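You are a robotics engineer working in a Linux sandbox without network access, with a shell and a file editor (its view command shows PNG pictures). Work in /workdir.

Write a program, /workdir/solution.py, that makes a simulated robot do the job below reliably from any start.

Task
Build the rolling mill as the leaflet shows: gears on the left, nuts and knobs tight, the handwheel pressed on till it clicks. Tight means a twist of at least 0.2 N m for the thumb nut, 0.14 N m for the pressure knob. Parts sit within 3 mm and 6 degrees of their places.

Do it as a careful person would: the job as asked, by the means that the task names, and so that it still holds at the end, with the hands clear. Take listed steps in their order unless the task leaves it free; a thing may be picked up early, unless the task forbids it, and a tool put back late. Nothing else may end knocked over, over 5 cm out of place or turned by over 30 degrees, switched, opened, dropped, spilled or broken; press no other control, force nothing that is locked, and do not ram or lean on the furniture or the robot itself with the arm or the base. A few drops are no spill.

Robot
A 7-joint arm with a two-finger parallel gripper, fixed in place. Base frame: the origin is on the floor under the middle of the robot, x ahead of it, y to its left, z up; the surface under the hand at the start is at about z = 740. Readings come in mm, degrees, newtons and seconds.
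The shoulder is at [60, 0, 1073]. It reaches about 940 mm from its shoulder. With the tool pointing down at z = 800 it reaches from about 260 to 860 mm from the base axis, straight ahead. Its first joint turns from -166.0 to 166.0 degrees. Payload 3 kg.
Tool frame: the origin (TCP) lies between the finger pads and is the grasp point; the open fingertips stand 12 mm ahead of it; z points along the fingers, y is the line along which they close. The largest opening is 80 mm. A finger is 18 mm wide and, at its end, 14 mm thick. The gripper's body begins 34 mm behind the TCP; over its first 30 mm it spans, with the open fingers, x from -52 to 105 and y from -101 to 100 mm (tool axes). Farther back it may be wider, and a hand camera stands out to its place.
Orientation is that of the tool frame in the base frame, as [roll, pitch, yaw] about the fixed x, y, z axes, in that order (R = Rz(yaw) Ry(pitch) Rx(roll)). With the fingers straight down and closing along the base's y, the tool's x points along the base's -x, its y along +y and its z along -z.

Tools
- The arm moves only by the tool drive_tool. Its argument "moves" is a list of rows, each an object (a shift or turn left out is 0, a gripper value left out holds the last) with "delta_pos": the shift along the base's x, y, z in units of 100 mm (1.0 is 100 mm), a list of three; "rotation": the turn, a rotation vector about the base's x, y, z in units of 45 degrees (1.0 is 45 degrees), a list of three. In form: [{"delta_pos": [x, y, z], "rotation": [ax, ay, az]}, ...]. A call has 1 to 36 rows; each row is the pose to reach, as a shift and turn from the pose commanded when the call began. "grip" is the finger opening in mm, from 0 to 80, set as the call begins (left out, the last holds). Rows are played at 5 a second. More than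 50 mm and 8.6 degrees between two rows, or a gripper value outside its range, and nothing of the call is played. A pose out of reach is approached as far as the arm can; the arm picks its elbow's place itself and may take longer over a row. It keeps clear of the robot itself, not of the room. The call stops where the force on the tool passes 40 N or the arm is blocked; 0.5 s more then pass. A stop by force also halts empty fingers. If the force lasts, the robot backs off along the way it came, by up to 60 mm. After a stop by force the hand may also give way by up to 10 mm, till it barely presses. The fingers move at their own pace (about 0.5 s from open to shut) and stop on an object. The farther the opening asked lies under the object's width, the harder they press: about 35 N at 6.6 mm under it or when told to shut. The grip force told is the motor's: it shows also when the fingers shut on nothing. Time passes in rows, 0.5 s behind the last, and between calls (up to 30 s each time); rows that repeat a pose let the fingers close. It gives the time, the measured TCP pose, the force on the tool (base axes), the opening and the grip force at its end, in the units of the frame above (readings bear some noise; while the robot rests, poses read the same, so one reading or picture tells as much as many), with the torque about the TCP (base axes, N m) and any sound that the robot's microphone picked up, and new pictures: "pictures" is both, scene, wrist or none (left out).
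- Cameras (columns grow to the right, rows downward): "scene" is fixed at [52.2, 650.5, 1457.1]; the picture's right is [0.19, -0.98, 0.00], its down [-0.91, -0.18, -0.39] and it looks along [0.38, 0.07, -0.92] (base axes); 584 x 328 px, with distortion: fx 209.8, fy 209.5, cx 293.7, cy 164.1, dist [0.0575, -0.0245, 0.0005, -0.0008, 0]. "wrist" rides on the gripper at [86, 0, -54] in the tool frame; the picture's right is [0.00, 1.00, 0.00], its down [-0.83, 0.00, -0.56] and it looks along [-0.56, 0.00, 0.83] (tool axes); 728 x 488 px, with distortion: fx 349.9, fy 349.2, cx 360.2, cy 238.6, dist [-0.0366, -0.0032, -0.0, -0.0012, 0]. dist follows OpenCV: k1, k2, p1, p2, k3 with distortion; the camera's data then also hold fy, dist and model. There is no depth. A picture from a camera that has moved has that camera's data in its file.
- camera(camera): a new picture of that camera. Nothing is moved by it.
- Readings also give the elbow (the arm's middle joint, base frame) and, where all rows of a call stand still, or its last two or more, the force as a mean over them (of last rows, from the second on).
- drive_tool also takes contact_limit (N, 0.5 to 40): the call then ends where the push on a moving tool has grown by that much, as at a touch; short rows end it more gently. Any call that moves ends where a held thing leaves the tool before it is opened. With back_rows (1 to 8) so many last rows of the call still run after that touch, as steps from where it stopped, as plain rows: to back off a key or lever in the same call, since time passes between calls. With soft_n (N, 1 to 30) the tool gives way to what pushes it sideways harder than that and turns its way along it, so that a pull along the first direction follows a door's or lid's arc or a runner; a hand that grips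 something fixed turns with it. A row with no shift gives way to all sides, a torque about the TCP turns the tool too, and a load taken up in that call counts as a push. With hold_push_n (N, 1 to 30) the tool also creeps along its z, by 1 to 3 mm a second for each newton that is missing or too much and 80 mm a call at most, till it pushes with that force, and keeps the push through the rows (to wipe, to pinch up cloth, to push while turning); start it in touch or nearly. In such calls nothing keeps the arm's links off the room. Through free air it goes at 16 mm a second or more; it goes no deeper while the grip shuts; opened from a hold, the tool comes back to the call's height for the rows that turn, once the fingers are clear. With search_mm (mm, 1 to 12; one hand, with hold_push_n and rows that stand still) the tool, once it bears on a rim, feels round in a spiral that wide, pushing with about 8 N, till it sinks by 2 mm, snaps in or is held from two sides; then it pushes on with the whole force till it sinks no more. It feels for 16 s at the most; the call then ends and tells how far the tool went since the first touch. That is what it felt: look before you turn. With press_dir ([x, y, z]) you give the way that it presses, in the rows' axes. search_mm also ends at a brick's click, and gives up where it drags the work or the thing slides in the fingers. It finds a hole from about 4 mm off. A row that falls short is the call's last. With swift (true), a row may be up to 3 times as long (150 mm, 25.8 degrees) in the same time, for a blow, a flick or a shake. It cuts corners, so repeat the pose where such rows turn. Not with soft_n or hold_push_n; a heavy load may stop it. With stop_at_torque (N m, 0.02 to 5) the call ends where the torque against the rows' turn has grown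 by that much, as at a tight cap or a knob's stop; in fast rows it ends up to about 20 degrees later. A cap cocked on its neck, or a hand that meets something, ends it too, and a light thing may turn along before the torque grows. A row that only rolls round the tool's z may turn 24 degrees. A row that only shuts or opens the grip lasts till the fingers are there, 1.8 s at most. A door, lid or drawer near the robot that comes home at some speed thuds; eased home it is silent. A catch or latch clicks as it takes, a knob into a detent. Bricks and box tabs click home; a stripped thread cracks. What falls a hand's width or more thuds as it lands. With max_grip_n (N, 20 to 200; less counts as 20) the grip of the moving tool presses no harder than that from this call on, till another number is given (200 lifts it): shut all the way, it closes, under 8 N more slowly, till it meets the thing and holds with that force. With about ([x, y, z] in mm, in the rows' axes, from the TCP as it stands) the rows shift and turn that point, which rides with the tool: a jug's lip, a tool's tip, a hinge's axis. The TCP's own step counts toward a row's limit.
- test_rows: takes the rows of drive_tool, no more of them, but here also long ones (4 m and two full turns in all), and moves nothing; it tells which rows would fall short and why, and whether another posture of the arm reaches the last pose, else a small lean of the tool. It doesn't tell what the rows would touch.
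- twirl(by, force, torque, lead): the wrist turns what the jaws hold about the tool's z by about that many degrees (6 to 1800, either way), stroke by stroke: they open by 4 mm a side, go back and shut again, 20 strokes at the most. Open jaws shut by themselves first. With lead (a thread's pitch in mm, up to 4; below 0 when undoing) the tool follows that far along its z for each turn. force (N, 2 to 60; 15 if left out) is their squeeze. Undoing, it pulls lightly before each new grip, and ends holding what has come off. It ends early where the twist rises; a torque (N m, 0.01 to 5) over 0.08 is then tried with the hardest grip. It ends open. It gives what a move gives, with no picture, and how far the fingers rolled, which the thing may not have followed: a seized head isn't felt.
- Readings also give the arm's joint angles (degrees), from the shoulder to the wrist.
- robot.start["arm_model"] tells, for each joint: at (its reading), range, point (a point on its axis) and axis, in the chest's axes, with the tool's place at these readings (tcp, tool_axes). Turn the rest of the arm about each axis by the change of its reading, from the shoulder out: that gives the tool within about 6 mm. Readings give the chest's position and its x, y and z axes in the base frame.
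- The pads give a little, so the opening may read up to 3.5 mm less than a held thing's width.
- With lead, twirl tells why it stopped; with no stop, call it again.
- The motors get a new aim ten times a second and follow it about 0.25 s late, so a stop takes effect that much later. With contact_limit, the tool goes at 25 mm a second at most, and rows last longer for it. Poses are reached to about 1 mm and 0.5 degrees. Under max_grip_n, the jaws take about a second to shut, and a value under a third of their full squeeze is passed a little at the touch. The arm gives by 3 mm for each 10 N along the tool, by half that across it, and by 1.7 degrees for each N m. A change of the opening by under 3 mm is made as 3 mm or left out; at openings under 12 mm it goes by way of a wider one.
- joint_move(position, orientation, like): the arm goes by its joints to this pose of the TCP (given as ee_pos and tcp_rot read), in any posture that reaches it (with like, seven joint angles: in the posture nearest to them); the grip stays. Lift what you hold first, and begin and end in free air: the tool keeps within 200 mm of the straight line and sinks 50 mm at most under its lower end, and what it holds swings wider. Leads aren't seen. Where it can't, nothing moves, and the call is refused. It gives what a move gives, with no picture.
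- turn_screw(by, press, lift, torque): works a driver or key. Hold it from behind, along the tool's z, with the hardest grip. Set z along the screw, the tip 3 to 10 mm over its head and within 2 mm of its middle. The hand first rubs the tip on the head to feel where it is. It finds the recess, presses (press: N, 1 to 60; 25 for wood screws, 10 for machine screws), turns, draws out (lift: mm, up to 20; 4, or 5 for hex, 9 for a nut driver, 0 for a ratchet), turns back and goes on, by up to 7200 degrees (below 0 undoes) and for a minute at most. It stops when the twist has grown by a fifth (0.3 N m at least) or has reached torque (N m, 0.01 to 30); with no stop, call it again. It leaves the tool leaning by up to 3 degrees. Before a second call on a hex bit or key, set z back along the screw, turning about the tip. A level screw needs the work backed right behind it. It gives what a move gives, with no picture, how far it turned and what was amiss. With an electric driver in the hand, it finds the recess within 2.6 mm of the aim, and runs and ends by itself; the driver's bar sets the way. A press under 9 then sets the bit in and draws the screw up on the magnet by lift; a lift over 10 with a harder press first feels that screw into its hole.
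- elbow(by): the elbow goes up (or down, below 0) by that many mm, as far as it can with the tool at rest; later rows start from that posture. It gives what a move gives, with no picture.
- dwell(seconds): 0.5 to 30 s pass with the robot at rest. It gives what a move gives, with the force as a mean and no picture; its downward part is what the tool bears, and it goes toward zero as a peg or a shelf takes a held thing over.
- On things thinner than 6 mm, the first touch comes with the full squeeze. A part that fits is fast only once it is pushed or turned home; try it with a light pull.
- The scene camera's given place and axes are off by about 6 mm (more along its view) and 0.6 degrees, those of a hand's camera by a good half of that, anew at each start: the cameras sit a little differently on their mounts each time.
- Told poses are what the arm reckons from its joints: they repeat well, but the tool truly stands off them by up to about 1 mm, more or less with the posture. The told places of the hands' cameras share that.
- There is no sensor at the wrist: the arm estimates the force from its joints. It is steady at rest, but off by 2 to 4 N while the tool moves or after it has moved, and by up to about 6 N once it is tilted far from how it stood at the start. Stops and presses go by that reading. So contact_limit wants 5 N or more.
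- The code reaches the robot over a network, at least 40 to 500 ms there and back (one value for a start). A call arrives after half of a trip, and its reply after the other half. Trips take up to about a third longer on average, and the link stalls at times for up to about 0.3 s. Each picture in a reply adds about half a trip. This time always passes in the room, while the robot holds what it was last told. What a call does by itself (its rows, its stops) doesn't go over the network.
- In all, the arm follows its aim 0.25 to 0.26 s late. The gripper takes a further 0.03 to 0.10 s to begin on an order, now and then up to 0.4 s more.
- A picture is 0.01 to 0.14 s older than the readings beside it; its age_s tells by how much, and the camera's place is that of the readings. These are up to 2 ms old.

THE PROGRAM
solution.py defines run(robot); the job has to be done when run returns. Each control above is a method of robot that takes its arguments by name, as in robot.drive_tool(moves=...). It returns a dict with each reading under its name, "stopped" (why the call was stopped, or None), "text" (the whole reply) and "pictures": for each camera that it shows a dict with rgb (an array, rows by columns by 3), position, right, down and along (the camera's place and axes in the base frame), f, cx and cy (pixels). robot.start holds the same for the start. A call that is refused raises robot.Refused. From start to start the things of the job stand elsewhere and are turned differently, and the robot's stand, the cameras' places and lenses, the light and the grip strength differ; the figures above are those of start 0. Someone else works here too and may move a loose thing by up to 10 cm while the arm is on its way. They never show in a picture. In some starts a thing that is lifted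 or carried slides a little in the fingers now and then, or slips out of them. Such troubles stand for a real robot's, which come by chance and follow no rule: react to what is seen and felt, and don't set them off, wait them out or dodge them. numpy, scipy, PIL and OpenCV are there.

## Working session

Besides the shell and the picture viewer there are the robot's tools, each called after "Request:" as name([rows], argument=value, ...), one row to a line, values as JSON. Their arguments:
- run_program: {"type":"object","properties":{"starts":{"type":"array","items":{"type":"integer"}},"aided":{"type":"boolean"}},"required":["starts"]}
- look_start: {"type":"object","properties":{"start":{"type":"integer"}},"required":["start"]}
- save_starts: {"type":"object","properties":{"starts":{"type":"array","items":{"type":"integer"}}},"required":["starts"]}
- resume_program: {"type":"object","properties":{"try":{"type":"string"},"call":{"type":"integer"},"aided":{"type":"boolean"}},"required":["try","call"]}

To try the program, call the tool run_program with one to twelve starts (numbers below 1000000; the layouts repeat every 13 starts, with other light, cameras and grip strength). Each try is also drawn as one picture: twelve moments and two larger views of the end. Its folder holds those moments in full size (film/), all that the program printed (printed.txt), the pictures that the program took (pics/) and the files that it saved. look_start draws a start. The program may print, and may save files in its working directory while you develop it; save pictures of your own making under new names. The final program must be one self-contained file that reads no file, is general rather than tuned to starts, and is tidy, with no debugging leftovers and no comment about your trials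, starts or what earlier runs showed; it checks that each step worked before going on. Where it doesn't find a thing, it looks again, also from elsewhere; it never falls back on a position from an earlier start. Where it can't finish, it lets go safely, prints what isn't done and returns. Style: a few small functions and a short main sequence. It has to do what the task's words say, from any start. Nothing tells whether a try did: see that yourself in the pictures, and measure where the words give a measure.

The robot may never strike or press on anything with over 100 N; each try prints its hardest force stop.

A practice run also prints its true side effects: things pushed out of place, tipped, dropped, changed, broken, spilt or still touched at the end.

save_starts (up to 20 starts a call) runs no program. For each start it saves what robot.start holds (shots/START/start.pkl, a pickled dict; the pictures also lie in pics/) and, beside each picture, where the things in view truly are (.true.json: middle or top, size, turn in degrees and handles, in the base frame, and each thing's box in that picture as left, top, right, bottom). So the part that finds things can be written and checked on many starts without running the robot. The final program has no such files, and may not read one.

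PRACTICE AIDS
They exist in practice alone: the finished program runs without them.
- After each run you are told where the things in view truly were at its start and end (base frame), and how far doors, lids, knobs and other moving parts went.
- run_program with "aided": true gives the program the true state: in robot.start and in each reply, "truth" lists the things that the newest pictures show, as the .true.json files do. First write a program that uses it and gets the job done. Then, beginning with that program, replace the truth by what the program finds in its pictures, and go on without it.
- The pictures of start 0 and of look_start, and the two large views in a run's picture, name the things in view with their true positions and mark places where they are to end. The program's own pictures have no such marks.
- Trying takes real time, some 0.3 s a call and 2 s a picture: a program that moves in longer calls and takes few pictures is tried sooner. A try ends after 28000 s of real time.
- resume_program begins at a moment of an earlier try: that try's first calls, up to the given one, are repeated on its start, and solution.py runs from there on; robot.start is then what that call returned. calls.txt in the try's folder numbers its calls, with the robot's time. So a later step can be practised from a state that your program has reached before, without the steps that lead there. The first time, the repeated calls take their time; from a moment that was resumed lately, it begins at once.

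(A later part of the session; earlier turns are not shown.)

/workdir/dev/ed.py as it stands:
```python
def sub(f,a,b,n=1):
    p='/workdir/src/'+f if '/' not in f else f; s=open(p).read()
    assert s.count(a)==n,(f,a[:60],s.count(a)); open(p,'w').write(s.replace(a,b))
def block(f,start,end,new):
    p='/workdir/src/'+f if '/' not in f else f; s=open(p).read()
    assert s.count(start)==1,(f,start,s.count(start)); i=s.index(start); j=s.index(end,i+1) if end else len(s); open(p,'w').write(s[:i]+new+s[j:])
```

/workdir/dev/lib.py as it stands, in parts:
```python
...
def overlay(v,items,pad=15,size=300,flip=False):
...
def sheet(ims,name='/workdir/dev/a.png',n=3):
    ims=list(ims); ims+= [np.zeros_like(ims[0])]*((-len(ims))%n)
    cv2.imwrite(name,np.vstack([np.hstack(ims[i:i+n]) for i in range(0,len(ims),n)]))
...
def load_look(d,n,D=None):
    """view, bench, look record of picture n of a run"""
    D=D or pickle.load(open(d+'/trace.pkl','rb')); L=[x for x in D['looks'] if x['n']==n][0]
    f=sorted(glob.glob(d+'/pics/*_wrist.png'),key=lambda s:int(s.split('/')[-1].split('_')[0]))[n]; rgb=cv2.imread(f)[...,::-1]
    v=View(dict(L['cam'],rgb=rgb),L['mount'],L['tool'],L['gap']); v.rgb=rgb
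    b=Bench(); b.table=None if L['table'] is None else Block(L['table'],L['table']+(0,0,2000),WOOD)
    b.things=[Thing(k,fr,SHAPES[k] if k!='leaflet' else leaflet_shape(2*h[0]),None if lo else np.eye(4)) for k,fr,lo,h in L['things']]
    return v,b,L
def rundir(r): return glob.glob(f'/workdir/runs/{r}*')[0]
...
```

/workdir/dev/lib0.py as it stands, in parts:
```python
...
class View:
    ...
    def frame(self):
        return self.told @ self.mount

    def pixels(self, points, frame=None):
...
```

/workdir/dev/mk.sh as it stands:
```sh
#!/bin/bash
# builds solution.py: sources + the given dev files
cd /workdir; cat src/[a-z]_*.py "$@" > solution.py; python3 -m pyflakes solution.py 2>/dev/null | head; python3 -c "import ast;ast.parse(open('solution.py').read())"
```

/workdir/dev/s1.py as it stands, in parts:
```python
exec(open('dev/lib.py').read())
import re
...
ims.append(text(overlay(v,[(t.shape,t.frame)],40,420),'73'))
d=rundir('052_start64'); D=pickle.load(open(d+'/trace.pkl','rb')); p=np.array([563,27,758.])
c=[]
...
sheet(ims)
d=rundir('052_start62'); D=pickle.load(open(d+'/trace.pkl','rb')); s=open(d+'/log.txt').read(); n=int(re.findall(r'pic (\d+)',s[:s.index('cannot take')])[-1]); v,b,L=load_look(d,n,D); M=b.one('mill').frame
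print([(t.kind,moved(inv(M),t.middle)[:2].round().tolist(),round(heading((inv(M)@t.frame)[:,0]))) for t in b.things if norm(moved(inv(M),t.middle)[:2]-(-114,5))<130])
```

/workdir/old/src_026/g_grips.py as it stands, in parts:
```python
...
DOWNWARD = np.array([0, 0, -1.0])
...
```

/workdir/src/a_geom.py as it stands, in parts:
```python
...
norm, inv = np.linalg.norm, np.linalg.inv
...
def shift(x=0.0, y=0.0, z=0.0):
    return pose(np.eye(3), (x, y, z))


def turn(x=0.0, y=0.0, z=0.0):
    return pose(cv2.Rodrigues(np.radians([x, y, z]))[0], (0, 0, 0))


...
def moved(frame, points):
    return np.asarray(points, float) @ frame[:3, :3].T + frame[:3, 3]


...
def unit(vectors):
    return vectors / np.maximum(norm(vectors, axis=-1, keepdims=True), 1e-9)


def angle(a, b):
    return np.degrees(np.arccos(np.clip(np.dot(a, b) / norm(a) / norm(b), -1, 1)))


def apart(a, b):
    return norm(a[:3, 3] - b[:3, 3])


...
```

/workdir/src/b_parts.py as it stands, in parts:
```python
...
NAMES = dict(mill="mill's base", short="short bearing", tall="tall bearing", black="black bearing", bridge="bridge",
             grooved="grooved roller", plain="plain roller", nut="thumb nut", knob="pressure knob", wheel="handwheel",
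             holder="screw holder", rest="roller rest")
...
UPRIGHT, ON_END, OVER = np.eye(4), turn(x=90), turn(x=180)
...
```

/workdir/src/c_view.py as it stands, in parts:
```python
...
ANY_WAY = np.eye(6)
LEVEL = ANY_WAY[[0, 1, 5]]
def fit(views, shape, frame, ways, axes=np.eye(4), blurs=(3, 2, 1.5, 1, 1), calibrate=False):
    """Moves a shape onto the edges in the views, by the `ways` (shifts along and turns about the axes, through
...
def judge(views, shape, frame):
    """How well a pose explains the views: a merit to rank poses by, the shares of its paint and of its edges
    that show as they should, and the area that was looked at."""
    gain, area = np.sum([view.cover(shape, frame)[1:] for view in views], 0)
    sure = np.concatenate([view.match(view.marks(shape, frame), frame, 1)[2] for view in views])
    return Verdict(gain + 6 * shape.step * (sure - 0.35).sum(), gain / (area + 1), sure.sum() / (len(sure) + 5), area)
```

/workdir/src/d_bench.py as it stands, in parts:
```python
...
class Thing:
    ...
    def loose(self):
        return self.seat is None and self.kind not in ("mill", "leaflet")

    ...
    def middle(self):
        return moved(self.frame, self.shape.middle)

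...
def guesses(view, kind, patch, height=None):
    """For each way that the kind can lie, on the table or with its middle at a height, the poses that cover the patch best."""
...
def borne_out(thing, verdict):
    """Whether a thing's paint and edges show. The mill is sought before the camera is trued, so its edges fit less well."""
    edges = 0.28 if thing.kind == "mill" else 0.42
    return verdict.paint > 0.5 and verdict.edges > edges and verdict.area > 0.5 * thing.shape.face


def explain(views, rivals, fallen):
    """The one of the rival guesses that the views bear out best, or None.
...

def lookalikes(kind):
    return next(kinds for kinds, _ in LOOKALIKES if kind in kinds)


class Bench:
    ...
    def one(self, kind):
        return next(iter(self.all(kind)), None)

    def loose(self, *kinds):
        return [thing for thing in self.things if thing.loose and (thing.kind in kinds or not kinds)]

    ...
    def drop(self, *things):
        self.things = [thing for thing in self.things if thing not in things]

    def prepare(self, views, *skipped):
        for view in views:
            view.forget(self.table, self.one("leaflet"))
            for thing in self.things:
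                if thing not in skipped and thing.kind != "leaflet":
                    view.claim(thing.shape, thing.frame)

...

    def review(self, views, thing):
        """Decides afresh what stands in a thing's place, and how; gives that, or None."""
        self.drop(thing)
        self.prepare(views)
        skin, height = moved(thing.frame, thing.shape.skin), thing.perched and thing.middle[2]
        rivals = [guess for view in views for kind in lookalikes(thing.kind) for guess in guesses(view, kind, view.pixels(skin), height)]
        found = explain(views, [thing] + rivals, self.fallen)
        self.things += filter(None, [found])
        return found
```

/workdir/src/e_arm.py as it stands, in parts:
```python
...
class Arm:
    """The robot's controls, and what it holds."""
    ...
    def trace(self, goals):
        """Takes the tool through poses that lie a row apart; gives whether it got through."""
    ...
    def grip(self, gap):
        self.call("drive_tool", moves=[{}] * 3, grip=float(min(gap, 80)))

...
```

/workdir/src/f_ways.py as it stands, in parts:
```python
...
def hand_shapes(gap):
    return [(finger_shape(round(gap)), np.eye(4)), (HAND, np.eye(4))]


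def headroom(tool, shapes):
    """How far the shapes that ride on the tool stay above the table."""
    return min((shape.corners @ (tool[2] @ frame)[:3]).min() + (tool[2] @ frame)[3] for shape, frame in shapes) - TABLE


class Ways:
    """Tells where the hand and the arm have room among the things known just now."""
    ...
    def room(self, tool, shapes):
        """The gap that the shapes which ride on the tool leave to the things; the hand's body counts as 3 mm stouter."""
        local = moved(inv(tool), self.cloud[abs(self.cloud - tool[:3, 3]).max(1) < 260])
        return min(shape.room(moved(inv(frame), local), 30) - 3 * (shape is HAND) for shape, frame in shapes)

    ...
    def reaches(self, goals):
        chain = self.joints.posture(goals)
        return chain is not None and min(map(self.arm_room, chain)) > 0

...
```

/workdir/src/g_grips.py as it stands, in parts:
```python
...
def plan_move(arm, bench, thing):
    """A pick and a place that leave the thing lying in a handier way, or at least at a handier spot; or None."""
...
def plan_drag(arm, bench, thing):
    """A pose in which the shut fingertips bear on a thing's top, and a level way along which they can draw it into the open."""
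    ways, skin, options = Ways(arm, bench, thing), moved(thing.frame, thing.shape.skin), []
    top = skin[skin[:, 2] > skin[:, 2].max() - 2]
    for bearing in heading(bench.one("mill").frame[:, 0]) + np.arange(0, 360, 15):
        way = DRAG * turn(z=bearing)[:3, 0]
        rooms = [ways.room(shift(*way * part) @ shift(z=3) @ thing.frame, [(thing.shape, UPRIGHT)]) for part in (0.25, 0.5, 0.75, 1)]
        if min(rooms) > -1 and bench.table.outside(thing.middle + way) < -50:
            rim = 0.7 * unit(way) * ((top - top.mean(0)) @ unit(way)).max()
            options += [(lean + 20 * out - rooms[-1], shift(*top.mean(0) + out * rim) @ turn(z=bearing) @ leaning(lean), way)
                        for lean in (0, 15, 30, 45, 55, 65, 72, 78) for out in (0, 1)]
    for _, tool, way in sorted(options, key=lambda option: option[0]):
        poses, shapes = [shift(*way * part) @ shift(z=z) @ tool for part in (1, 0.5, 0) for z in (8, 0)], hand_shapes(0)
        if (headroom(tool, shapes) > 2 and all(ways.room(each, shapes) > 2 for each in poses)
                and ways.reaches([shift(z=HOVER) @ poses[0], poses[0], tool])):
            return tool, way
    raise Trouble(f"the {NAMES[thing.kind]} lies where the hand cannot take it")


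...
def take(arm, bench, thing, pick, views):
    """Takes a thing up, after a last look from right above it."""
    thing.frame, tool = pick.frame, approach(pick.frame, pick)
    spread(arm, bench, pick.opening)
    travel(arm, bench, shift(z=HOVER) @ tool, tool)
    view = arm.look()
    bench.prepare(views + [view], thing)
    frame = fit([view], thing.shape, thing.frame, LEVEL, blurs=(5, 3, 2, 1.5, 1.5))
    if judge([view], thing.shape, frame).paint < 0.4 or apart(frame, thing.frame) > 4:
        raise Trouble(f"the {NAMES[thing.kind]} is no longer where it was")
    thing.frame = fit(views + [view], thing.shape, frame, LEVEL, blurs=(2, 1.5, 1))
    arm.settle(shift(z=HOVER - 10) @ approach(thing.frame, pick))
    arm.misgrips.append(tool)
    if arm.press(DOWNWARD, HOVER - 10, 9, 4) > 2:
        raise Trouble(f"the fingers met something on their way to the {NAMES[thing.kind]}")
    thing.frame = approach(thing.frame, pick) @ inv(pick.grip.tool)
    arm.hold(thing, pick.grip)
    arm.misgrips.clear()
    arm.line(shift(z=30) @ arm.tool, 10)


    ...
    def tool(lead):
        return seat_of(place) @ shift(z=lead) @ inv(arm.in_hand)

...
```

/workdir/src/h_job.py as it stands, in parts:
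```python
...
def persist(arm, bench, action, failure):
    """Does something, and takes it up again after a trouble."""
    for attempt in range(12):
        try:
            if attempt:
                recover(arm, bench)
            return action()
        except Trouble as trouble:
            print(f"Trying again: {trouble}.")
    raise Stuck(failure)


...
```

View /workdir/dev/a.png

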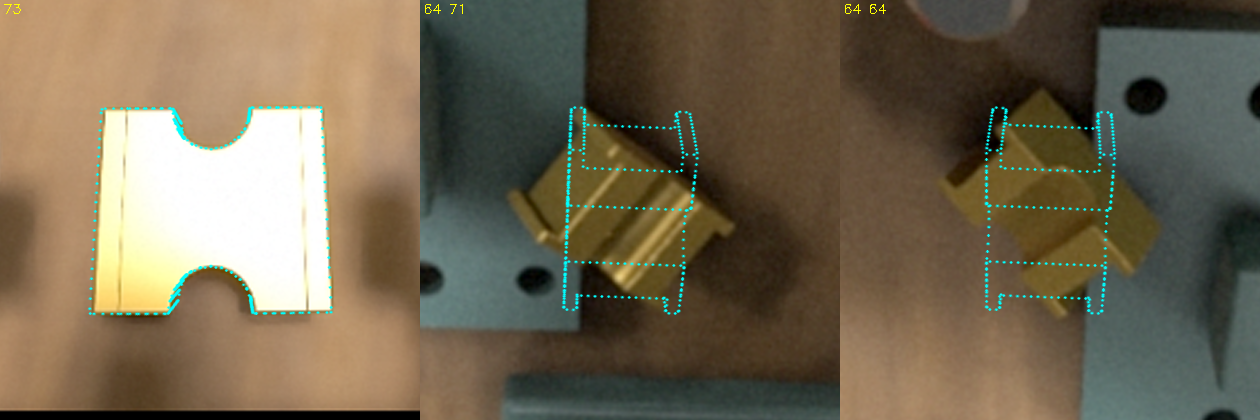

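```bash
cd /workdir; export OMP_NUM_THREADS=1; cat > /tmp/e.py <<'E'
exec(open('/workdir/dev/ed.py').read())
sub('g_grips.py','''    if judge([view], thing.shape, frame).paint < 0.4 or apart(frame, thing.frame) > 4:
''','''    verdict = judge([view], thing.shape, frame)
    if (verdict.paint < 0.4 and verdict.edges < 0.58) or apart(frame, thing.frame) > 4:  # glare can hide the paint
''')
sub('h_job.py','for attempt in range(12)','for attempt in range(16)')
sub('g_grips.py','''            rim = 0.7 * unit(way) * ((top''','''            rim = unit(way) * ((top''')
sub('g_grips.py','''(lean + 20 * out - rooms[-1]''','''(lean + 30 * out - rooms[-1]''')
sub('g_grips.py','''for lean in (0, 15, 30, 45, 55, 65, 72, 78) for out in (0, 1)]''','''for lean in (0, 15, 30, 45, 55, 65, 72, 77, 81) for out in (0, 0.6, 0.85)]''')
block('d_bench.py','    def review(self, views, thing):',None,'''    def review(self, views, thing):
        """Decides afresh what stands in a thing's place, and how; gives that, or None. One that fell may lean on another."""
        self.drop(thing)
        self.prepare(views)
        skin, height = moved(thing.frame, thing.shape.skin), thing.perched and thing.middle[2]
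        rivals = [guess for view in views for kind in lookalikes(thing.kind) for guess in guesses(view, kind, view.pixels(skin), height)]
        found = explain(views, [thing] + rivals, self.fallen)
        if not found and thing.kind in self.fallen:
            leaning = (guesses(view, thing.kind, view.pixels(skin), thing.middle[2] + 10) for view in views)
            found = explain(views, list(itertools.chain(*leaning)), self.fallen)
        self.things += filter(None, [found])
        return found
'''.replace('leaning =','higher =').replace('*leaning','*higher'))
E
python3 /tmp/e.py
cat > dev/s2.py <<'E'
exec(open('dev/lib.py').read())
import re
def case(r,pat,k=-1):
    d=rundir(r); D=pickle.load(open(d+'/trace.pkl','rb')); s=open(d+'/log.txt').read()
    class R: start=D['start']
    return d,D,s,Arm(R)
d,D,s,arm=case('052_start64',''); ims=[]
for m in list(re.finditer(r'< review None',s))[:4]:
    ns=list(map(int,re.findall(r'pic (\d+)',s[:m.start()])[-2:])); vs=[]
    for n in ns: v,b,L=load_look(d,n,D); vs.append(v)
    b.fallen.add('short'); t=min(b.loose('short'),key=lambda t:norm(t.middle-(563,27,758))); f=b.review(vs,t)
    print(ns,f and (f.middle,round(angle(f.frame[:3,2],(0,0,1))),judge(vs,f.shape,f.frame)[1:3]))
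    if f and len(ims)<3:
        ims.append(overlay(vs[0],[(f.shape,f.frame)],30,400)); p=plan_move(arm,b,f); print('  plan',p and (p[0].grip.width,p[0].skew))
if ims: sheet(ims)
for r in ('052_start67','052_start62'):
    d,D,s,arm=case(r,''); n=int(re.findall(r'pic (\d+)',s[:s.index('cannot take')])[-1]); v,b,L=load_look(d,n,D); M=b.one('mill').frame
    t=min(b.loose('short'),key=lambda t:apart(t.frame,M))
    try: tool,way=plan_drag(arm,b,t); print(r,(inv(M)@tool)[:3,3],round(angle(tool[:3,2],DOWNWARD)),way@M[:3,:3])
    except Trouble as e: print(r,e)
E
python3 dev/s2.py
```

```text
[47, 48] None
[51, 52] None
[55, 56] None
[59, 60] None
052_start67 the short bearing lies where the hand cannot take it
052_start62 the short bearing lies where the hand cannot take it
```

```bash
cd /workdir; export OMP_NUM_THREADS=1; cat > dev/s3.py <<'E'
exec(open('dev/lib.py').read())
d=rundir('052_start64'); D=pickle.load(open(d+'/trace.pkl','rb')); vs=[]
for n in (47,48): v,b,L=load_look(d,n,D); vs.append(v)
t=min(b.loose('short'),key=lambda t:norm(t.middle-(563,27,758))); print(t.middle,[x for x in L['truth'] if x['name']=='short bearing' and x['centre'][1]<60][0]['centre'])
b.drop(t); b.prepare(vs); skin=moved(t.frame,t.shape.skin); res=[]; t0=time.time()
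for h in (None,759):
  R=[g for v in vs for g in guesses(v,'short',v.pixels(skin),h)]; R.sort(key=lambda x:-judge(vs,x.shape,x.frame).merit)
  for g in R[:6]:
    for tilt in (UPRIGHT,turn(x=20),turn(x=-20),turn(y=20),turn(y=-20)):
        f=shift(*g.middle)@tilt@shift(*-g.middle)@g.frame
        f=fit(vs,g.shape,f,ANY_WAY,blurs=(8,6,5,4,3,3,2,1.5,1,1)); j=judge(vs,g.shape,f); res.append((j.merit,h,j,f,tilt is UPRIGHT))
res.sort(key=lambda r:-r[0]); print(time.time()-t0)
for r in res[:8]: print(r[1],np.round(r[2],2),moved(r[3],t.shape.middle),round(angle(r[3][:3,2],(0,0,1))),r[4])
sheet([overlay(v,[(t.shape,res[0][3])],30,400) for v in vs],n=2)
E
python3 dev/s3.py; cat > dev/s4.py <<'E'
exec(open('dev/lib.py').read())
import re
d=rundir('052_start67'); D=pickle.load(open(d+'/trace.pkl','rb')); s=open(d+'/log.txt').read()
class R: start=D['start']
arm=Arm(R); n=int(re.findall(r'pic (\d+)',s[:s.index('cannot take')])[-1]); v,b,L=load_look(d,n,D); M=b.one('mill').frame
t=min(b.loose('short'),key=lambda t:apart(t.frame,M)); w=Ways(arm,b,t)
for side,y in ((-90,-4),(-90,-8),(90,24)):
  for lean in (45,55,65,72,77,81):
    tool=M@shift(-5,y,31)@turn(z=side)@leaning(lean); way=(M@turn(z=side))[:3,0]*70; o=shift(*way)@shift(z=8)@tool
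    print(side,y,lean,round(headroom(tool,hand_shapes(0))),round(min(w.room(x,hand_shapes(0)) for x in (tool,shift(z=8)@tool,o)),1),w.reaches([shift(z=45)@o,o,tool]))
E
python3 dev/s4.py
```

```text
[566.64  26.74 749.49] [563.0, 27.0, 758.0]
3.5789852142333984
759 [4213.7     0.92    0.75 2260.2 ] [563.44  27.88 756.75] 23 True
759 [4196.41    0.92    0.74 2263.61] [563.41  27.85 756.89] 24 False
759 [4192.22    0.92    0.74 2262.82] [563.41  27.85 756.86] 24 True
759 [4183.38    0.92    0.74 2261.63] [563.42  27.84 756.87] 24 False
759 [4171.97    0.92    0.74 2262.57] [563.41  27.85 756.89] 24 False
759 [3650.47    0.92    0.68 2261.42] [563.43  27.8  756.65] 156 False
759 [3626.7     0.92    0.67 2263.06] [563.42  27.84 756.69] 156 False
759 [3611.64    0.92    0.67 2265.51] [563.42  27.84 756.67] 156 True
-90 -4 45 31 -15.8 True
-90 -4 55 31 -12.1 True
-90 -4 65 18 -5.1 True
-90 -4 72 9 -3.6 True
-90 -4 77 3 -7.9 True
-90 -4 81 -2 -9.1 True
-90 -8 45 31 -14.9 True
-90 -8 55 31 -8.8 True
-90 -8 65 18 -1.8 True
-90 -8 72 9 -3.8 True
-90 -8 77 3 -8.4 True
-90 -8 81 -2 -9.7 True
90 24 45 31 -2.7 False
90 24 55 31 3.3 False
90 24 65 18 -25.6 False
90 24 72 9 -40.0 False
90 24 77 3 -47.0 False
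90 24 81 -2 -44.6 False
```

View /workdir/dev/a.png

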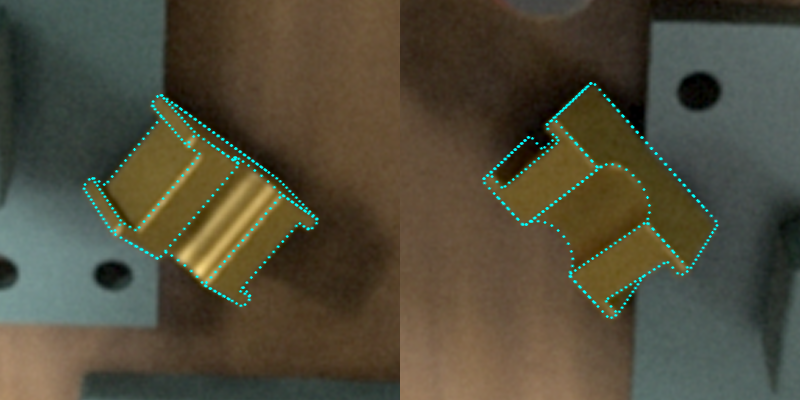

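```bash
cd /workdir; export OMP_NUM_THREADS=1; cat > /tmp/e.py <<'E'
exec(open('/workdir/dev/ed.py').read())
sub('g_grips.py','72, 77, 81)','72, 77)')
sub('d_bench.py','''            higher = (guesses(view, thing.kind, view.pixels(skin), thing.middle[2] + 10) for view in views)
            found = explain(views, list(itertools.chain(*higher)), self.fallen)
''','''            found = aslant(views, [guess for view in views for guess in guesses(view, thing.kind, view.pixels(skin), thing.middle[2] + 10)])
''')
sub('d_bench.py','''def lookalikes(kind):''','''def aslant(views, rivals):
    """The guess that the views bear out best once each may lean any way, or None."""
    def verdict(thing):
        return judge(views, thing.shape, thing.frame)

    rivals = sorted(rivals, key=verdict)[-6:]
    for thing in rivals:
        thing.frame = fit(views, thing.shape, thing.frame, ANY_WAY, blurs=(8, 6, 5, 4, 3, 3, 2, 1.5, 1, 1))
    return max((thing for thing in rivals if borne_out(thing, verdict(thing))), key=verdict, default=None)


def lookalikes(kind):''')
E
python3 /tmp/e.py; python3 dev/s2.py
# how the glare rule treats parts that were really gone
cat > dev/s5.py <<'E'
exec(open('dev/lib.py').read())
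import re
for d in sorted(glob.glob('runs/04[14]_*')+glob.glob('runs/03[27]_*')):
    s=open(d+'/log.txt').read(); D=None
    for m in re.finditer(r'pic (\d+)\n *! take the ([a-z ]+) is no longer',s):
        D=D or pickle.load(open(d+'/trace.pkl','rb')); v,b,L=load_look(d,int(m[1]),D); k=[k for k in NAMES if NAMES[k]==m[2]][0]
        t=min(b.loose(k),key=lambda t:norm((t.middle-L['tool'][:3,3])[:2])); b.prepare([v],t); f=fit([v],t.shape,t.frame,LEVEL,blurs=(5,3,2,1.5,1.5)); j=judge([v],t.shape,f)
        print(f"{d[-2:]}{k}:p{j.paint:.2f},e{j.edges:.2f},d{apart(f,t.frame):.0f}",end=' ')
E
timeout 400 python3 dev/s5.py
```

```text
[47, 48] (array([563.41,  27.85, 756.87]), 24, (np.float64(0.9163891172070279), np.float64(0.7417272339810885)))
  plan (25, 0)
[51, 52] (array([563.77,  27.86, 756.48]), 23, (np.float64(0.9071633360985831), np.float64(0.7198771040536782)))
  plan (25, 0)
[55, 56] (array([563.41,  27.89, 756.52]), 24, (np.float64(0.9232547493484832), np.float64(0.7423285730177055)))
  plan (25, 0)
[59, 60] (array([563.74,  27.66, 756.54]), 24, (np.float64(0.9075606659710707), np.float64(0.7152618343448436)))
052_start67 the short bearing lies where the hand cannot take it
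052_start62 the short bearing lies where the hand cannot take it
41tall:p-0.89,e0.07,d1 45tall:p-1.00,e0.05,d1 47tall:p-0.94,e0.04,d0 48tall:p-0.75,e0.13,d0 50short:p-0.96,e0.04,d1 60nut:p-0.03,e0.14,d1 64short:p-0.99,e0.08,d0 66short:p-0.97,e0.05,d0 70black:p-0.99,e0.03,d1 73short:p-0.95,e0.05,d1 73knob:p0.93,e0.26,d5 74knob:p0.39,e0.65,d2 75short:p-0.99,e0.05,d1 79tall:p-0.77,e0.08,d0 80tall:p-0.97,e0.04,d1 
```

```bash
cd /workdir; sed -i 's/verdict.edges < 0.58/verdict.edges < 0.5/' src/g_grips.py; dev/mk.sh; cp -r src old/src_053; wc -l solution.py; python3 - <<'E'
import ast,re
s=open('/workdir/solution.py').read(); t=ast.parse(s)
names=[n.name for n in ast.walk(t) if isinstance(n,(ast.FunctionDef,ast.ClassDef))]+[x.id for n in t.body if isinstance(n,ast.Assign) for tg in n.targets for x in ast.walk(tg) if isinstance(x,ast.Name)]
print('unused',[n for n in set(names) if len(re.findall(r'\b'+n+r'\b',s))<2])
print('longest line',max(map(len,s.splitlines())),'open(' in s,'truth' in s, re.findall(r'print\(.*',s))
print(re.findall(r'  # .*',s))
E
ls runs | grep -o 'start[0-9]*' | sort -u | tr -d 'start' | sort -n | tail -4 | tr '\n' ' '
```

```text
1795 solution.py
unused ['run']
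longest line 142 False False ['print(f"Trying again: {trouble}.")', 'print("The rolling mill is built.")', 'print(f"Stopped: {reason}. Not mounted: {\', \'.join(NAMES[kind] for kind, _ in steps)}.")', 'print(f"Stopped: {reason}.")']
['  # how high the rest and the holder carry an upright part', '  # the fill runs over by half a pixel', '  # its place in the mill, once it has been put there', '  # fingers down, the camera on the side of -x and looking towards +x', "  # the hand camera in the tool's frame, looking along its z", "  # the tool's pose in the part's frame, and the width it closes to", '  # the skew turns the hand off the grip; the part turns to suit it', "  # a part's pose in a thing's frame, and how far from there they first touch", '  # up to how far over its seat a part is in its guides', '  # glare can hide the paint', '  # the heights at which parts are pushed home', '  # the heights of the hand and of the top when tight', '  # N m; the torque reading drifts in a long stroke, so short ones tell what is tight', "  # the last joint's angles between which a stroke goes"]
90 91 92 202 
```

Request:
run_program(starts=[93,94,95,96,97,98,99,100,101,102,103,104], aided=false)

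```text
start 93: the program ran to its end; ended at 1143 s after 571 calls; force stops 0; side effects: none; picture: runs/053_start93/film.png
truly, at the start (base frame, mm): short bearing middle [194.0, 453.0, 749.0], turned -64.0 degrees; tall bearing middle [78.0, 657.0, 756.0], turned 87.0 degrees; black bearing middle [-29.0, 723.0, 754.0], turned -103.0 degrees; short bearing middle [135.0, 487.0, 749.0], turned -24.0 degrees; tall bearing middle [256.0, 276.0, 756.0], turned -129.0 degrees; black bearing middle [403.0, 269.0, 754.0], turned 143.0 degrees; grooved roller middle [151.0, 702.0, 764.0], turned 54.0 degrees; plain roller middle [200.0, 758.0, 764.0], turned -123.0 degrees; mill bridge middle [445.0, 501.0, 756.0], turned 94.0 degrees; thumb nut middle [79.0, 524.0, 747.0], turned -63.0 degrees; pressure knob middle [462.0, 355.0, 770.0], turned -47.0 degrees; thumb nut middle [295.0, 408.0, 747.0], turned -38.0 degrees; pressure knob middle [509.0, 291.0, 752.0], turned -116.0 degrees; red handwheel middle [346.0, 338.0, 758.0], turned -144.0 degrees; screw holder middle [488.0, 379.0, 748.0], turned -47.0 degrees
truly, at the end (base frame, mm): short bearing middle [224.0, 596.0, 775.0], turned 135.0 degrees; tall bearing middle [291.0, 529.0, 801.0], turned -45.0 degrees; tall bearing middle [224.0, 596.0, 801.0], turned 135.0 degrees; black bearing middle [292.0, 529.0, 831.0], turned 135.0 degrees; grooved roller middle [254.0, 566.0, 784.0], turned -136.0 degrees; plain roller middle [262.0, 559.0, 817.0], turned -136.0 degrees; mill bridge middle [258.0, 564.0, 862.0], turned 135.0 degrees; thumb nut middle [79.0, 524.0, 747.0], turned -63.0 degrees; pressure knob middle [462.0, 355.0, 770.0], turned -47.0 degrees; thumb nut middle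 [310.0, 548.0, 865.0], turned 93.0 degrees; pressure knob middle [509.0, 291.0, 752.0], turned -116.0 degrees; red handwheel middle [346.0, 338.0, 758.0], turned -144.0 degrees; roller rest middle [176.0, 730.0, 746.0], turned -33.0 degrees
Trying again: the short bearing is no longer where it was.
Trying again: the short bearing slipped out of the fingers.
Trying again: the short bearing stays 3 mm above its seat.
Stopped: no thumb nut was found. Not mounted: thumb nut, pressure knob, pressure knob, handwheel.

start 94: the program ran to its end; ended at 1654 s after 872 calls; force stops 0; side effects: none; picture: runs/053_start94/film.png
truly, at the start (base frame, mm): short bearing middle [153.0, 597.0, 749.0], turned -169.0 degrees; tall bearing middle [27.0, 700.0, 756.0], turned 53.0 degrees; black bearing middle [82.0, 630.0, 754.0], turned 126.0 degrees; short bearing middle [638.0, 559.0, 749.0], turned -154.0 degrees; tall bearing middle [439.0, 308.0, 756.0], turned 69.0 degrees; black bearing middle [521.0, 497.0, 754.0], turned 97.0 degrees; grooved roller middle [101.0, 765.0, 764.0], turned 26.0 degrees; plain roller middle [171.0, 791.0, 764.0], turned -151.0 degrees; mill bridge middle [469.0, 556.0, 756.0], turned 41.0 degrees; thumb nut middle [107.0, 477.0, 747.0], turned -84.0 degrees; pressure knob middle [548.0, 318.0, 752.0], turned -54.0 degrees; thumb nut middle [203.0, 572.0, 747.0], turned -138.0 degrees; pressure knob middle [610.0, 490.0, 770.0], turned -49.0 degrees; red handwheel middle [347.0, 402.0, 758.0], turned -30.0 degrees
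truly, at the end (base frame, mm): black bearing middle [327.0, 565.0, 831.0], turned 135.0 degrees; mill bridge middle [293.0, 599.0, 862.0], turned 135.0 degrees; thumb nut middle [345.0, 583.0, 865.0], turned 5.0 degrees; pressure knob middle [260.0, 632.0, 871.0], turned 106.0 degrees; thumb nut middle [241.0, 612.0, 865.0], turned 62.0 degrees; pressure knob middle [327.0, 565.0, 871.0], turned 115.0 degrees; red handwheel middle [352.0, 539.0, 816.0], turned -135.0 degrees; leaflet middle [504.0, 787.0, 873.0], turned -46.0 degrees; roller rest middle [136.0, 778.0, 746.0], turned -61.0 degrees
Trying again: the tall bearing is no longer where it was.
The rolling mill is built.

start 95: the program ran to its end; ended at 1744 s after 918 calls; force stops 1, the hardest at 40 N; side effects: none; picture: runs/053_start95/film.png
truly, at the start (base frame, mm): short bearing middle [145.0, 645.0, 749.0], turned -139.0 degrees; tall bearing middle [60.0, 630.0, 756.0], turned 72.0 degrees; black bearing middle [469.0, 662.0, 754.0], turned 144.0 degrees; short bearing middle [682.0, 378.0, 749.0], turned -136.0 degrees; tall bearing middle [372.0, 444.0, 756.0], turned -179.0 degrees; black bearing middle [394.0, 275.0, 754.0], turned -6.0 degrees; grooved roller middle [172.0, 747.0, 764.0], turned 55.0 degrees; plain roller middle [220.0, 804.0, 764.0], turned -122.0 degrees; mill bridge middle [542.0, 558.0, 756.0], turned -42.0 degrees; thumb nut middle [196.0, 596.0, 747.0], turned 5.0 degrees; pressure knob middle [612.0, 468.0, 752.0], turned 55.0 degrees; thumb nut middle [234.0, 637.0, 747.0], turned -136.0 degrees; pressure knob middle [579.0, 367.0, 770.0], turned -16.0 degrees; red handwheel middle [441.0, 397.0, 758.0], turned -43.0 degrees
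truly, at the end (base frame, mm): black bearing middle [398.0, 564.0, 831.0], turned -45.0 degrees; plain roller middle [368.0, 594.0, 817.0], turned -135.0 degrees; mill bridge middle [365.0, 598.0, 862.0], turned -45.0 degrees; thumb nut middle [312.0, 612.0, 865.0], turned 173.0 degrees; pressure knob middle [331.0, 632.0, 871.0], turned 104.0 degrees; thumb nut middle [416.0, 583.0, 865.0], turned 63.0 degrees; pressure knob middle [398.0, 565.0, 871.0], turned 131.0 degrees; red handwheel middle [423.0, 539.0, 817.0], turned -135.0 degrees; leaflet middle [630.0, 728.0, 873.0], turned -43.0 degrees; screw holder middle [570.0, 333.0, 748.0], turned -15.0 degrees; roller rest middle [196.0, 776.0, 746.0], turned -31.0 degrees
Trying again: the black bearing slipped out of the fingers.
Trying again: the thumb nut slipped out of the fingers.
Trying again: the pressure knob did not go into its place.
The rolling mill is built.

start 96: the program ran to its end; ended at 2292 s after 1251 calls; force stops 0; side effects: none; picture: runs/053_start96/film.png
truly, at the start (base frame, mm): short bearing middle [8.0, 572.0, 749.0], turned -85.0 degrees; tall bearing middle [174.0, 474.0, 756.0], turned -116.0 degrees; black bearing middle [327.0, 653.0, 754.0], turned 65.0 degrees; short bearing middle [420.0, 634.0, 749.0], turned 79.0 degrees; tall bearing middle [289.0, 330.0, 756.0], turned 65.0 degrees; black bearing middle [233.0, 443.0, 754.0], turned -26.0 degrees; grooved roller middle [125.0, 747.0, 764.0], turned 52.0 degrees; plain roller middle [176.0, 802.0, 764.0], turned -124.0 degrees; mill bridge middle [467.0, 508.0, 756.0], turned -68.0 degrees; thumb nut middle [68.0, 551.0, 747.0], turned 107.0 degrees; pressure knob middle [431.0,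 200.0, 752.0], turned 32.0 degrees; thumb nut middle [38.0, 486.0, 747.0], turned -57.0 degrees; pressure knob middle [450.0, 300.0, 770.0], turned -35.0 degrees; red handwheel middle [347.0, 405.0, 758.0], turned -25.0 degrees; screw holder middle [430.0, 272.0, 748.0], turned -35.0 degrees; leaflet middle [472.0, 775.0, 873.0], turned -44.0 degrees
truly, at the end (base frame, mm): black bearing middle [292.0, 529.0, 831.0], turned -45.0 degrees; grooved roller middle [254.0, 567.0, 784.0], turned 45.0 degrees; plain roller middle [263.0, 558.0, 817.0], turned -135.0 degrees; mill bridge middle [259.0, 563.0, 862.0], turned -45.0 degrees; thumb nut middle [310.0, 547.0, 865.0], turned -151.0 degrees; pressure knob middle [225.0, 596.0, 871.0], turned -42.0 degrees; thumb nut middle [206.0, 577.0, 865.0], turned 46.0 degrees; pressure knob middle [292.0, 529.0, 871.0], turned 132.0 degrees; red handwheel middle [318.0, 502.0, 817.0], turned -135.0 degrees; screw holder middle [431.0, 272.0, 748.0], turned -35.0 degrees; leaflet middle [472.0, 775.0, 873.0], turned -44.0 degrees; roller rest middle [150.0, 774.0, 746.0], turned -34.0 degrees
Trying again: the tall bearing slipped out of the fingers.
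Trying again: the tall bearing slipped out of the fingers.
Trying again: the black bearing slipped out of the fingers.
Trying again: the pressure knob did not find its way into the screw holder.
Trying again: the pressure knob did not find its way into the mill's base.
The rolling mill is built.

start 97: the program ran to its end; ended at 1708 s after 925 calls; force stops 1, the hardest at 40 N; side effects: none; picture: runs/053_start97/film.png
truly, at the start (base frame, mm): short bearing middle [327.0, 665.0, 749.0], turned -119.0 degrees; tall bearing middle [286.0, 755.0, 756.0], turned -136.0 degrees; black bearing middle [-77.0, 796.0, 754.0], turned 149.0 degrees; short bearing middle [424.0, 244.0, 749.0], turned 126.0 degrees; tall bearing middle [370.0, 607.0, 756.0], turned 83.0 degrees; black bearing middle [572.0, 402.0, 754.0], turned -141.0 degrees; grooved roller middle [46.0, 769.0, 764.0], turned 35.0 degrees; plain roller middle [111.0, 807.0, 764.0], turned -142.0 degrees; mill bridge middle [436.0, 526.0, 756.0], turned 45.0 degrees; thumb nut middle [24.0, 580.0, 747.0], turned 27.0 degrees; pressure knob middle [473.0, 335.0, 752.0], turned -173.0 degrees; thumb nut middle [214.0, 430.0, 747.0], turned 117.0 degrees; pressure knob middle [577.0, 560.0, 752.0], turned 108.0 degrees; red handwheel middle [332.0, 404.0, 758.0], turned -63.0 degrees; screw holder middle [467.0, 410.0, 748.0], turned -45.0 degrees
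truly, at the end (base frame, mm): black bearing middle [256.0, 565.0, 831.0], turned 135.0 degrees; mill bridge middle [223.0, 599.0, 862.0], turned 135.0 degrees; thumb nut middle [170.0, 612.0, 865.0], turned 134.0 degrees; pressure knob middle [189.0, 632.0, 871.0], turned 109.0 degrees; thumb nut middle [275.0, 583.0, 865.0], turned -121.0 degrees; pressure knob middle [256.0, 565.0, 871.0], turned -63.0 degrees; red handwheel middle [282.0, 539.0, 817.0], turned -135.0 degrees; screw holder middle [466.0, 410.0, 748.0], turned -45.0 degrees; leaflet middle [438.0, 823.0, 873.0], turned -46.0 degrees; roller rest middle [78.0, 788.0, 746.0], turned -51.0 degrees
Trying again: the fingers did not close on the bridge.
The rolling mill is built.

start 98: the program ran to its end; ended at 1671 s after 908 calls; force stops 2, the hardest at 56 N; side effects: none; picture: runs/053_start98/film.png
truly, at the start (base frame, mm): short bearing middle [4.0, 583.0, 749.0], turned 66.0 degrees; tall bearing middle [93.0, 638.0, 756.0], turned -35.0 degrees; black bearing middle [357.0, 629.0, 754.0], turned -76.0 degrees; short bearing middle [238.0, 388.0, 749.0], turned -116.0 degrees; tall bearing middle [226.0, 474.0, 756.0], turned 49.0 degrees; black bearing middle [290.0, 249.0, 754.0], turned -127.0 degrees; grooved roller middle [142.0, 731.0, 764.0], turned 29.0 degrees; plain roller middle [210.0, 761.0, 764.0], turned -148.0 degrees; mill bridge middle [434.0, 536.0, 756.0], turned -78.0 degrees; thumb nut middle [84.0, 496.0, 747.0], turned -107.0 degrees; pressure knob middle [355.0, 191.0, 752.0], turned -98.0 degrees; thumb nut middle [114.0, 453.0, 747.0], turned 135.0 degrees; pressure knob middle [469.0, 393.0, 752.0], turned 117.0 degrees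; red handwheel middle [320.0, 431.0, 758.0], turned -65.0 degrees
truly, at the end (base frame, mm): black bearing middle [292.0, 529.0, 831.0], turned 135.0 degrees; plain roller middle [262.0, 559.0, 817.0], turned -136.0 degrees; mill bridge middle [258.0, 563.0, 862.0], turned 135.0 degrees; thumb nut middle [206.0, 577.0, 865.0], turned 1.0 degrees; pressure knob middle [224.0, 596.0, 871.0], turned 158.0 degrees; thumb nut middle [310.0, 547.0, 865.0], turned -124.0 degrees; pressure knob middle [291.0, 529.0, 871.0], turned -69.0 degrees; red handwheel middle [317.0, 503.0, 817.0], turned -135.0 degrees; leaflet middle [464.0, 794.0, 873.0], turned -49.0 degrees; roller rest middle [176.0, 747.0, 746.0], turned -57.0 degrees
Trying again: the short bearing stays 17 mm above its seat.
The rolling mill is built.

start 99: the program ran to its end; ended at 1655 s after 817 calls; force stops 0; side effects: none; picture: runs/053_start99/film.png
truly, at the start (base frame, mm): short bearing middle [508.0, 543.0, 749.0], turned 71.0 degrees; tall bearing middle [694.0, 259.0, 756.0], turned -115.0 degrees; black bearing middle [385.0, 397.0, 754.0], turned -129.0 degrees; short bearing middle [393.0, 78.0, 749.0], turned -81.0 degrees; tall bearing middle [728.0, 161.0, 756.0], turned -103.0 degrees; black bearing middle [450.0, -65.0, 754.0], turned 174.0 degrees; grooved roller middle [621.0, 413.0, 764.0], turned -16.0 degrees; plain roller middle [691.0, 385.0, 764.0], turned 167.0 degrees; mill bridge middle [687.0, -59.0, 756.0], turned -175.0 degrees; thumb nut middle [514.0, 284.0, 747.0], turned -120.0 degrees; pressure knob middle [553.0, -97.0, 752.0], turned -128.0 degrees; thumb nut middle [479.0, 158.0, 747.0], turned -71.0 degrees; pressure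 knob middle [714.0, -252.0, 752.0], turned -37.0 degrees; red handwheel middle [530.0, 6.0, 758.0], turned -80.0 degrees; screw holder middle [620.0, -140.0, 748.0], turned -90.0 degrees
truly, at the end (base frame, mm): black bearing middle [580.0, 213.0, 831.0], turned 90.0 degrees; black bearing middle [580.0, 118.0, 831.0], turned 90.0 degrees; grooved roller middle [580.0, 171.0, 784.0], turned 180.0 degrees; plain roller middle [580.0, 160.0, 817.0], turned 180.0 degrees; mill bridge middle [580.0, 166.0, 862.0], turned -90.0 degrees; thumb nut middle [553.0, 212.0, 865.0], turned -30.0 degrees; pressure knob middle [580.0, 119.0, 871.0], turned 79.0 degrees; thumb nut middle [606.0, 118.0, 865.0], turned 88.0 degrees; pressure knob middle [580.0, 213.0, 871.0], turned 81.0 degrees; red handwheel middle [580.0, 82.0, 816.0], turned 180.0 degrees; screw holder middle [620.0, -140.0, 748.0], turned -90.0 degrees; leaflet middle [897.0, 259.0, 873.0], turned -90.0 degrees; roller rest middle [656.0, 399.0, 746.0], turned -103.0 degrees
The rolling mill is built.

start 100: the program ran to its end; ended at 2128 s after 1236 calls; force stops 1, the hardest at 42 N; side effects: none; picture: runs/053_start100/film.png
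truly, at the start (base frame, mm): short bearing middle [446.0, 419.0, 749.0], turned 161.0 degrees; tall bearing middle [726.0, 301.0, 756.0], turned 178.0 degrees; black bearing middle [490.0, 516.0, 754.0], turned -174.0 degrees; short bearing middle [383.0, 358.0, 749.0], turned -124.0 degrees; tall bearing middle [478.0, 342.0, 756.0], turned -31.0 degrees; black bearing middle [426.0, -28.0, 754.0], turned -96.0 degrees; grooved roller middle [602.0, 540.0, 764.0], turned -3.0 degrees; plain roller middle [677.0, 529.0, 764.0], turned 180.0 degrees; mill bridge middle [682.0, 105.0, 756.0], turned -175.0 degrees; thumb nut middle [393.0, 455.0, 747.0], turned -155.0 degrees; pressure knob middle [559.0, 32.0, 759.0], turned 72.0 degrees; thumb nut middle [440.0, 210.0, 747.0], turned 69.0 degrees; pressure knob middle [613.0, -45.0, 770.0], turned -118.0 degrees; red handwheel middle [533.0, 139.0, 758.0], turned -116.0 degrees; screw holder middle [582.0, -28.0, 748.0], turned -118.0 degrees
truly, at the end (base frame, mm): tall bearing middle [580.0, 268.0, 801.0], turned 90.0 degrees; black bearing middle [580.0, 268.0, 831.0], turned 90.0 degrees; tall bearing middle [580.0, 363.0, 801.0], turned -90.0 degrees; black bearing middle [581.0, 363.0, 832.0], turned -90.0 degrees; grooved roller middle [580.0, 321.0, 784.0], turned 1.0 degrees; plain roller middle [580.0, 310.0, 817.0], turned 179.0 degrees; mill bridge middle [581.0, 316.0, 862.0], turned -90.0 degrees; thumb nut middle [554.0, 362.0, 865.0], turned -62.0 degrees; pressure knob middle [581.0, 363.0, 871.0], turned -42.0 degrees; thumb nut middle [607.0, 268.0, 865.0], turned 173.0 degrees; pressure knob middle [581.0, 268.0, 871.0], turned 37.0 degrees; red handwheel middle [580.0, 232.0, 816.0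], turned -178.0 degrees; screw holder middle [586.0, -29.0, 748.0], turned -117.0 degrees; leaflet middle [891.0, 366.0, 873.0], turned -92.0 degrees; roller rest middle [640.0, 535.0, 746.0], turned -90.0 degrees
Trying again: the short bearing stays 23 mm above its seat.
Trying again: the short bearing stays 15 mm above its seat.
Trying again: the short bearing stays 10 mm above its seat.
Trying again: the short bearing stays 8 mm above its seat.
Trying again: the thumb nut slipped out of the fingers.
Trying again: the thumb nut slipped out of the fingers.
Trying again: the pressure knob did not find its way into the screw holder.
Trying again: the pressure knob did not go into its place.
Trying again: the pressure knob did not go into its place.
Trying again: the pressure knob did not go into its place.
Trying again: the pressure knob slipped out of the fingers.
The rolling mill is built.

start 101: the program ran to its end; ended at 1879 s after 944 calls; force stops 0; side effects: none; picture: runs/053_start101/film.png
truly, at the start (base frame, mm): short bearing middle [546.0, 627.0, 749.0], turned 111.0 degrees; tall bearing middle [375.0, 229.0, 756.0], turned 6.0 degrees; black bearing middle [707.0, 482.0, 754.0], turned 0.0 degrees; short bearing middle [683.0, 194.0, 749.0], turned -52.0 degrees; tall bearing middle [738.0, 320.0, 756.0], turned 46.0 degrees; black bearing middle [789.0, -31.0, 754.0], turned 89.0 degrees; grooved roller middle [523.0, 435.0, 764.0], turned 28.0 degrees; plain roller middle [592.0, 464.0, 764.0], turned -149.0 degrees; mill bridge middle [625.0, 105.0, 756.0], turned -5.0 degrees; thumb nut middle [391.0, 312.0, 747.0], turned -63.0 degrees; pressure knob middle [419.0, -92.0, 752.0], turned 177.0 degrees; thumb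 nut middle [474.0, 304.0, 747.0], turned -19.0 degrees; pressure knob middle [702.0, -130.0, 752.0], turned -86.0 degrees; red handwheel middle [429.0, 105.0, 758.0], turned -34.0 degrees; roller rest middle [557.0, 450.0, 746.0], turned -58.0 degrees
truly, at the end (base frame, mm): black bearing middle [581.0, 313.0, 831.0], turned 90.0 degrees; black bearing middle [580.0, 218.0, 831.0], turned 90.0 degrees; grooved roller middle [580.0, 271.0, 784.0], turned 0.0 degrees; plain roller middle [580.0, 260.0, 817.0], turned -180.0 degrees; mill bridge middle [581.0, 265.0, 862.0], turned 90.0 degrees; thumb nut middle [554.0, 312.0, 865.0], turned 42.0 degrees; pressure knob middle [581.0, 313.0, 871.0], turned 109.0 degrees; thumb nut middle [607.0, 218.0, 865.0], turned 145.0 degrees; pressure knob middle [581.0, 218.0, 871.0], turned 72.0 degrees; red handwheel middle [580.0, 182.0, 817.0], turned -180.0 degrees; screw holder middle [620.0, -40.0, 748.0], turned -90.0 degrees; leaflet middle [898.0, 226.0, 873.0], turned -89.0 degrees; roller rest middle [557.0, 450.0, 746.0], turned -58.0 degrees
Trying again: the short bearing is no longer where it was.
The rolling mill is built.

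start 102: the program ran to its end; ended at 2324 s after 1143 calls; force stops 0; side effects: none; picture: runs/053_start102/film.png
truly, at the start (base frame, mm): short bearing middle [349.0, 407.0, 749.0], turned -80.0 degrees; tall bearing middle [408.0, 723.0, 756.0], turned -119.0 degrees; black bearing middle [370.0, 560.0, 754.0], turned 109.0 degrees; short bearing middle [387.0, 287.0, 749.0], turned -124.0 degrees; tall bearing middle [642.0, 381.0, 756.0], turned -59.0 degrees; black bearing middle [396.0, 226.0, 754.0], turned 160.0 degrees; grooved roller middle [512.0, 621.0, 764.0], turned -7.0 degrees; plain roller middle [585.0, 605.0, 764.0], turned 176.0 degrees; mill bridge middle [622.0, 224.0, 756.0], turned -91.0 degrees; thumb nut middle [425.0, 477.0, 747.0], turned 166.0 degrees; pressure knob middle [510.0, 16.0, 752.0], turned 163.0 degrees; thumb nut middle [434.0, 399.0, 747.0], turned -109.0 degrees; pressure knob middle [752.0, 140.0, 752.0], turned 152.0 degrees; red handwheel middle [490.0, 214.0, 758.0], turned 94.0 degrees
truly, at the end (base frame, mm): black bearing middle [531.0, 368.0, 831.0], turned 90.0 degrees; mill bridge middle [531.0, 416.0, 862.0], turned -90.0 degrees; thumb nut middle [504.0, 462.0, 865.0], turned -78.0 degrees; pressure knob middle [531.0, 463.0, 871.0], turned 81.0 degrees; thumb nut middle [557.0, 368.0, 865.0], turned 93.0 degrees; pressure knob middle [531.0, 368.0, 871.0], turned 69.0 degrees; red handwheel middle [530.0, 332.0, 816.0], turned 0.0 degrees; screw holder middle [570.0, 110.0, 748.0], turned -90.0 degrees; leaflet middle [822.0, 479.0, 873.0], turned -85.0 degrees; roller rest middle [549.0, 613.0, 746.0], turned -94.0 degrees
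Trying again: the short bearing slipped out of the fingers.
Trying again: the arm falls short.
Trying again: the arm falls short.
Trying again: the short bearing stays 32 mm above its seat.
Trying again: the tall bearing slipped out of the fingers.
Trying again: the thumb nut slipped out of the fingers.
The rolling mill is built.

start 103: the program ran to its end; ended at 1838 s after 983 calls; force stops 1, the hardest at 40 N; side effects: none; picture: runs/053_start103/film.png
truly, at the start (base frame, mm): short bearing middle [647.0, 270.0, 749.0], turned 158.0 degrees; tall bearing middle [691.0, 187.0, 756.0], turned 56.0 degrees; black bearing middle [559.0, 369.0, 754.0], turned -90.0 degrees; short bearing middle [349.0, -161.0, 749.0], turned 108.0 degrees; tall bearing middle [350.0, -46.0, 756.0], turned -64.0 degrees; black bearing middle [707.0, 99.0, 754.0], turned -64.0 degrees; grooved roller middle [411.0, 376.0, 764.0], turned 1.0 degrees; plain roller middle [485.0, 369.0, 764.0], turned -176.0 degrees; mill bridge middle [609.0, 5.0, 756.0], turned -89.0 degrees; thumb nut middle [387.0, 134.0, 747.0], turned 126.0 degrees; pressure knob middle [520.0, -234.0, 752.0], turned -102.0 degrees; thumb nut middle [328.0, 163.0, 747.0], turned 57.0 degrees; pressure knob middle [714.0, -129.0, 752.0], turned 69.0 degrees; red handwheel middle [453.0, -39.0, 758.0], turned -89.0 degrees; screw holder middle [570.0, -140.0, 748.0], turned -90.0 degrees
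truly, at the end (base frame, mm): black bearing middle [531.0, 213.0, 831.0], turned -90.0 degrees; grooved roller middle [530.0, 170.0, 784.0], turned 0.0 degrees; plain roller middle [530.0, 160.0, 817.0], turned -180.0 degrees; mill bridge middle [531.0, 165.0, 862.0], turned -90.0 degrees; thumb nut middle [557.0, 118.0, 865.0], turned -69.0 degrees; pressure knob middle [531.0, 212.0, 871.0], turned 96.0 degrees; thumb nut middle [504.0, 212.0, 865.0], turned 145.0 degrees; pressure knob middle [531.0, 117.0, 871.0], turned 77.0 degrees; red handwheel middle [531.0, 82.0, 816.0], turned -180.0 degrees; screw holder middle [570.0, -140.0, 748.0], turned -90.0 degrees; leaflet middle [849.0, 188.0, 873.0], turned -91.0 degrees; roller rest middle [448.0, 373.0, 746.0], turned -86.0 degrees
Trying again: the bridge slipped out of the fingers.
Trying again: the thumb nut slipped out of the fingers.
The rolling mill is built.

start 104: the program ran to its end; ended at 1843 s after 968 calls; force stops 2, the hardest at 40 N; side effects: none; picture: runs/053_start104/film.png
truly, at the start (base frame, mm): short bearing middle [250.0, 831.0, 749.0], turned -142.0 degrees; tall bearing middle [65.0, 647.0, 756.0], turned -52.0 degrees; black bearing middle [-76.0, 704.0, 754.0], turned 150.0 degrees; short bearing middle [226.0, 322.0, 749.0], turned -58.0 degrees; tall bearing middle [206.0, 433.0, 756.0], turned -19.0 degrees; black bearing middle [512.0, 303.0, 754.0], turned 148.0 degrees; grooved roller middle [18.0, 767.0, 764.0], turned 46.0 degrees; plain roller middle [74.0, 817.0, 764.0], turned -130.0 degrees; mill bridge middle [413.0, 551.0, 756.0], turned -122.0 degrees; thumb nut middle [90.0, 700.0, 747.0], turned 140.0 degrees; pressure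 knob middle [390.0, 264.0, 752.0], turned -55.0 degrees; thumb nut middle [47.0, 547.0, 747.0], turned -38.0 degrees; pressure knob middle [514.0, 486.0, 752.0], turned -130.0 degrees; red handwheel middle [317.0, 400.0, 758.0], turned -61.0 degrees
truly, at the end (base frame, mm): black bearing middle [256.0, 565.0, 831.0], turned 135.0 degrees; plain roller middle [226.0, 594.0, 817.0], turned -135.0 degrees; mill bridge middle [223.0, 599.0, 862.0], turned -45.0 degrees; thumb nut middle [275.0, 583.0, 865.0], turned -80.0 degrees; pressure knob middle [189.0, 632.0, 871.0], turned 114.0 degrees; thumb nut middle [170.0, 612.0, 865.0], turned 70.0 degrees; pressure knob middle [256.0, 565.0, 871.0], turned -67.0 degrees; red handwheel middle [281.0, 539.0, 816.0], turned -135.0 degrees; leaflet middle [433.0, 840.0, 873.0], turned -43.0 degrees
Trying again: the arm falls short.
Trying again: the arm falls short.
The rolling mill is built.
```

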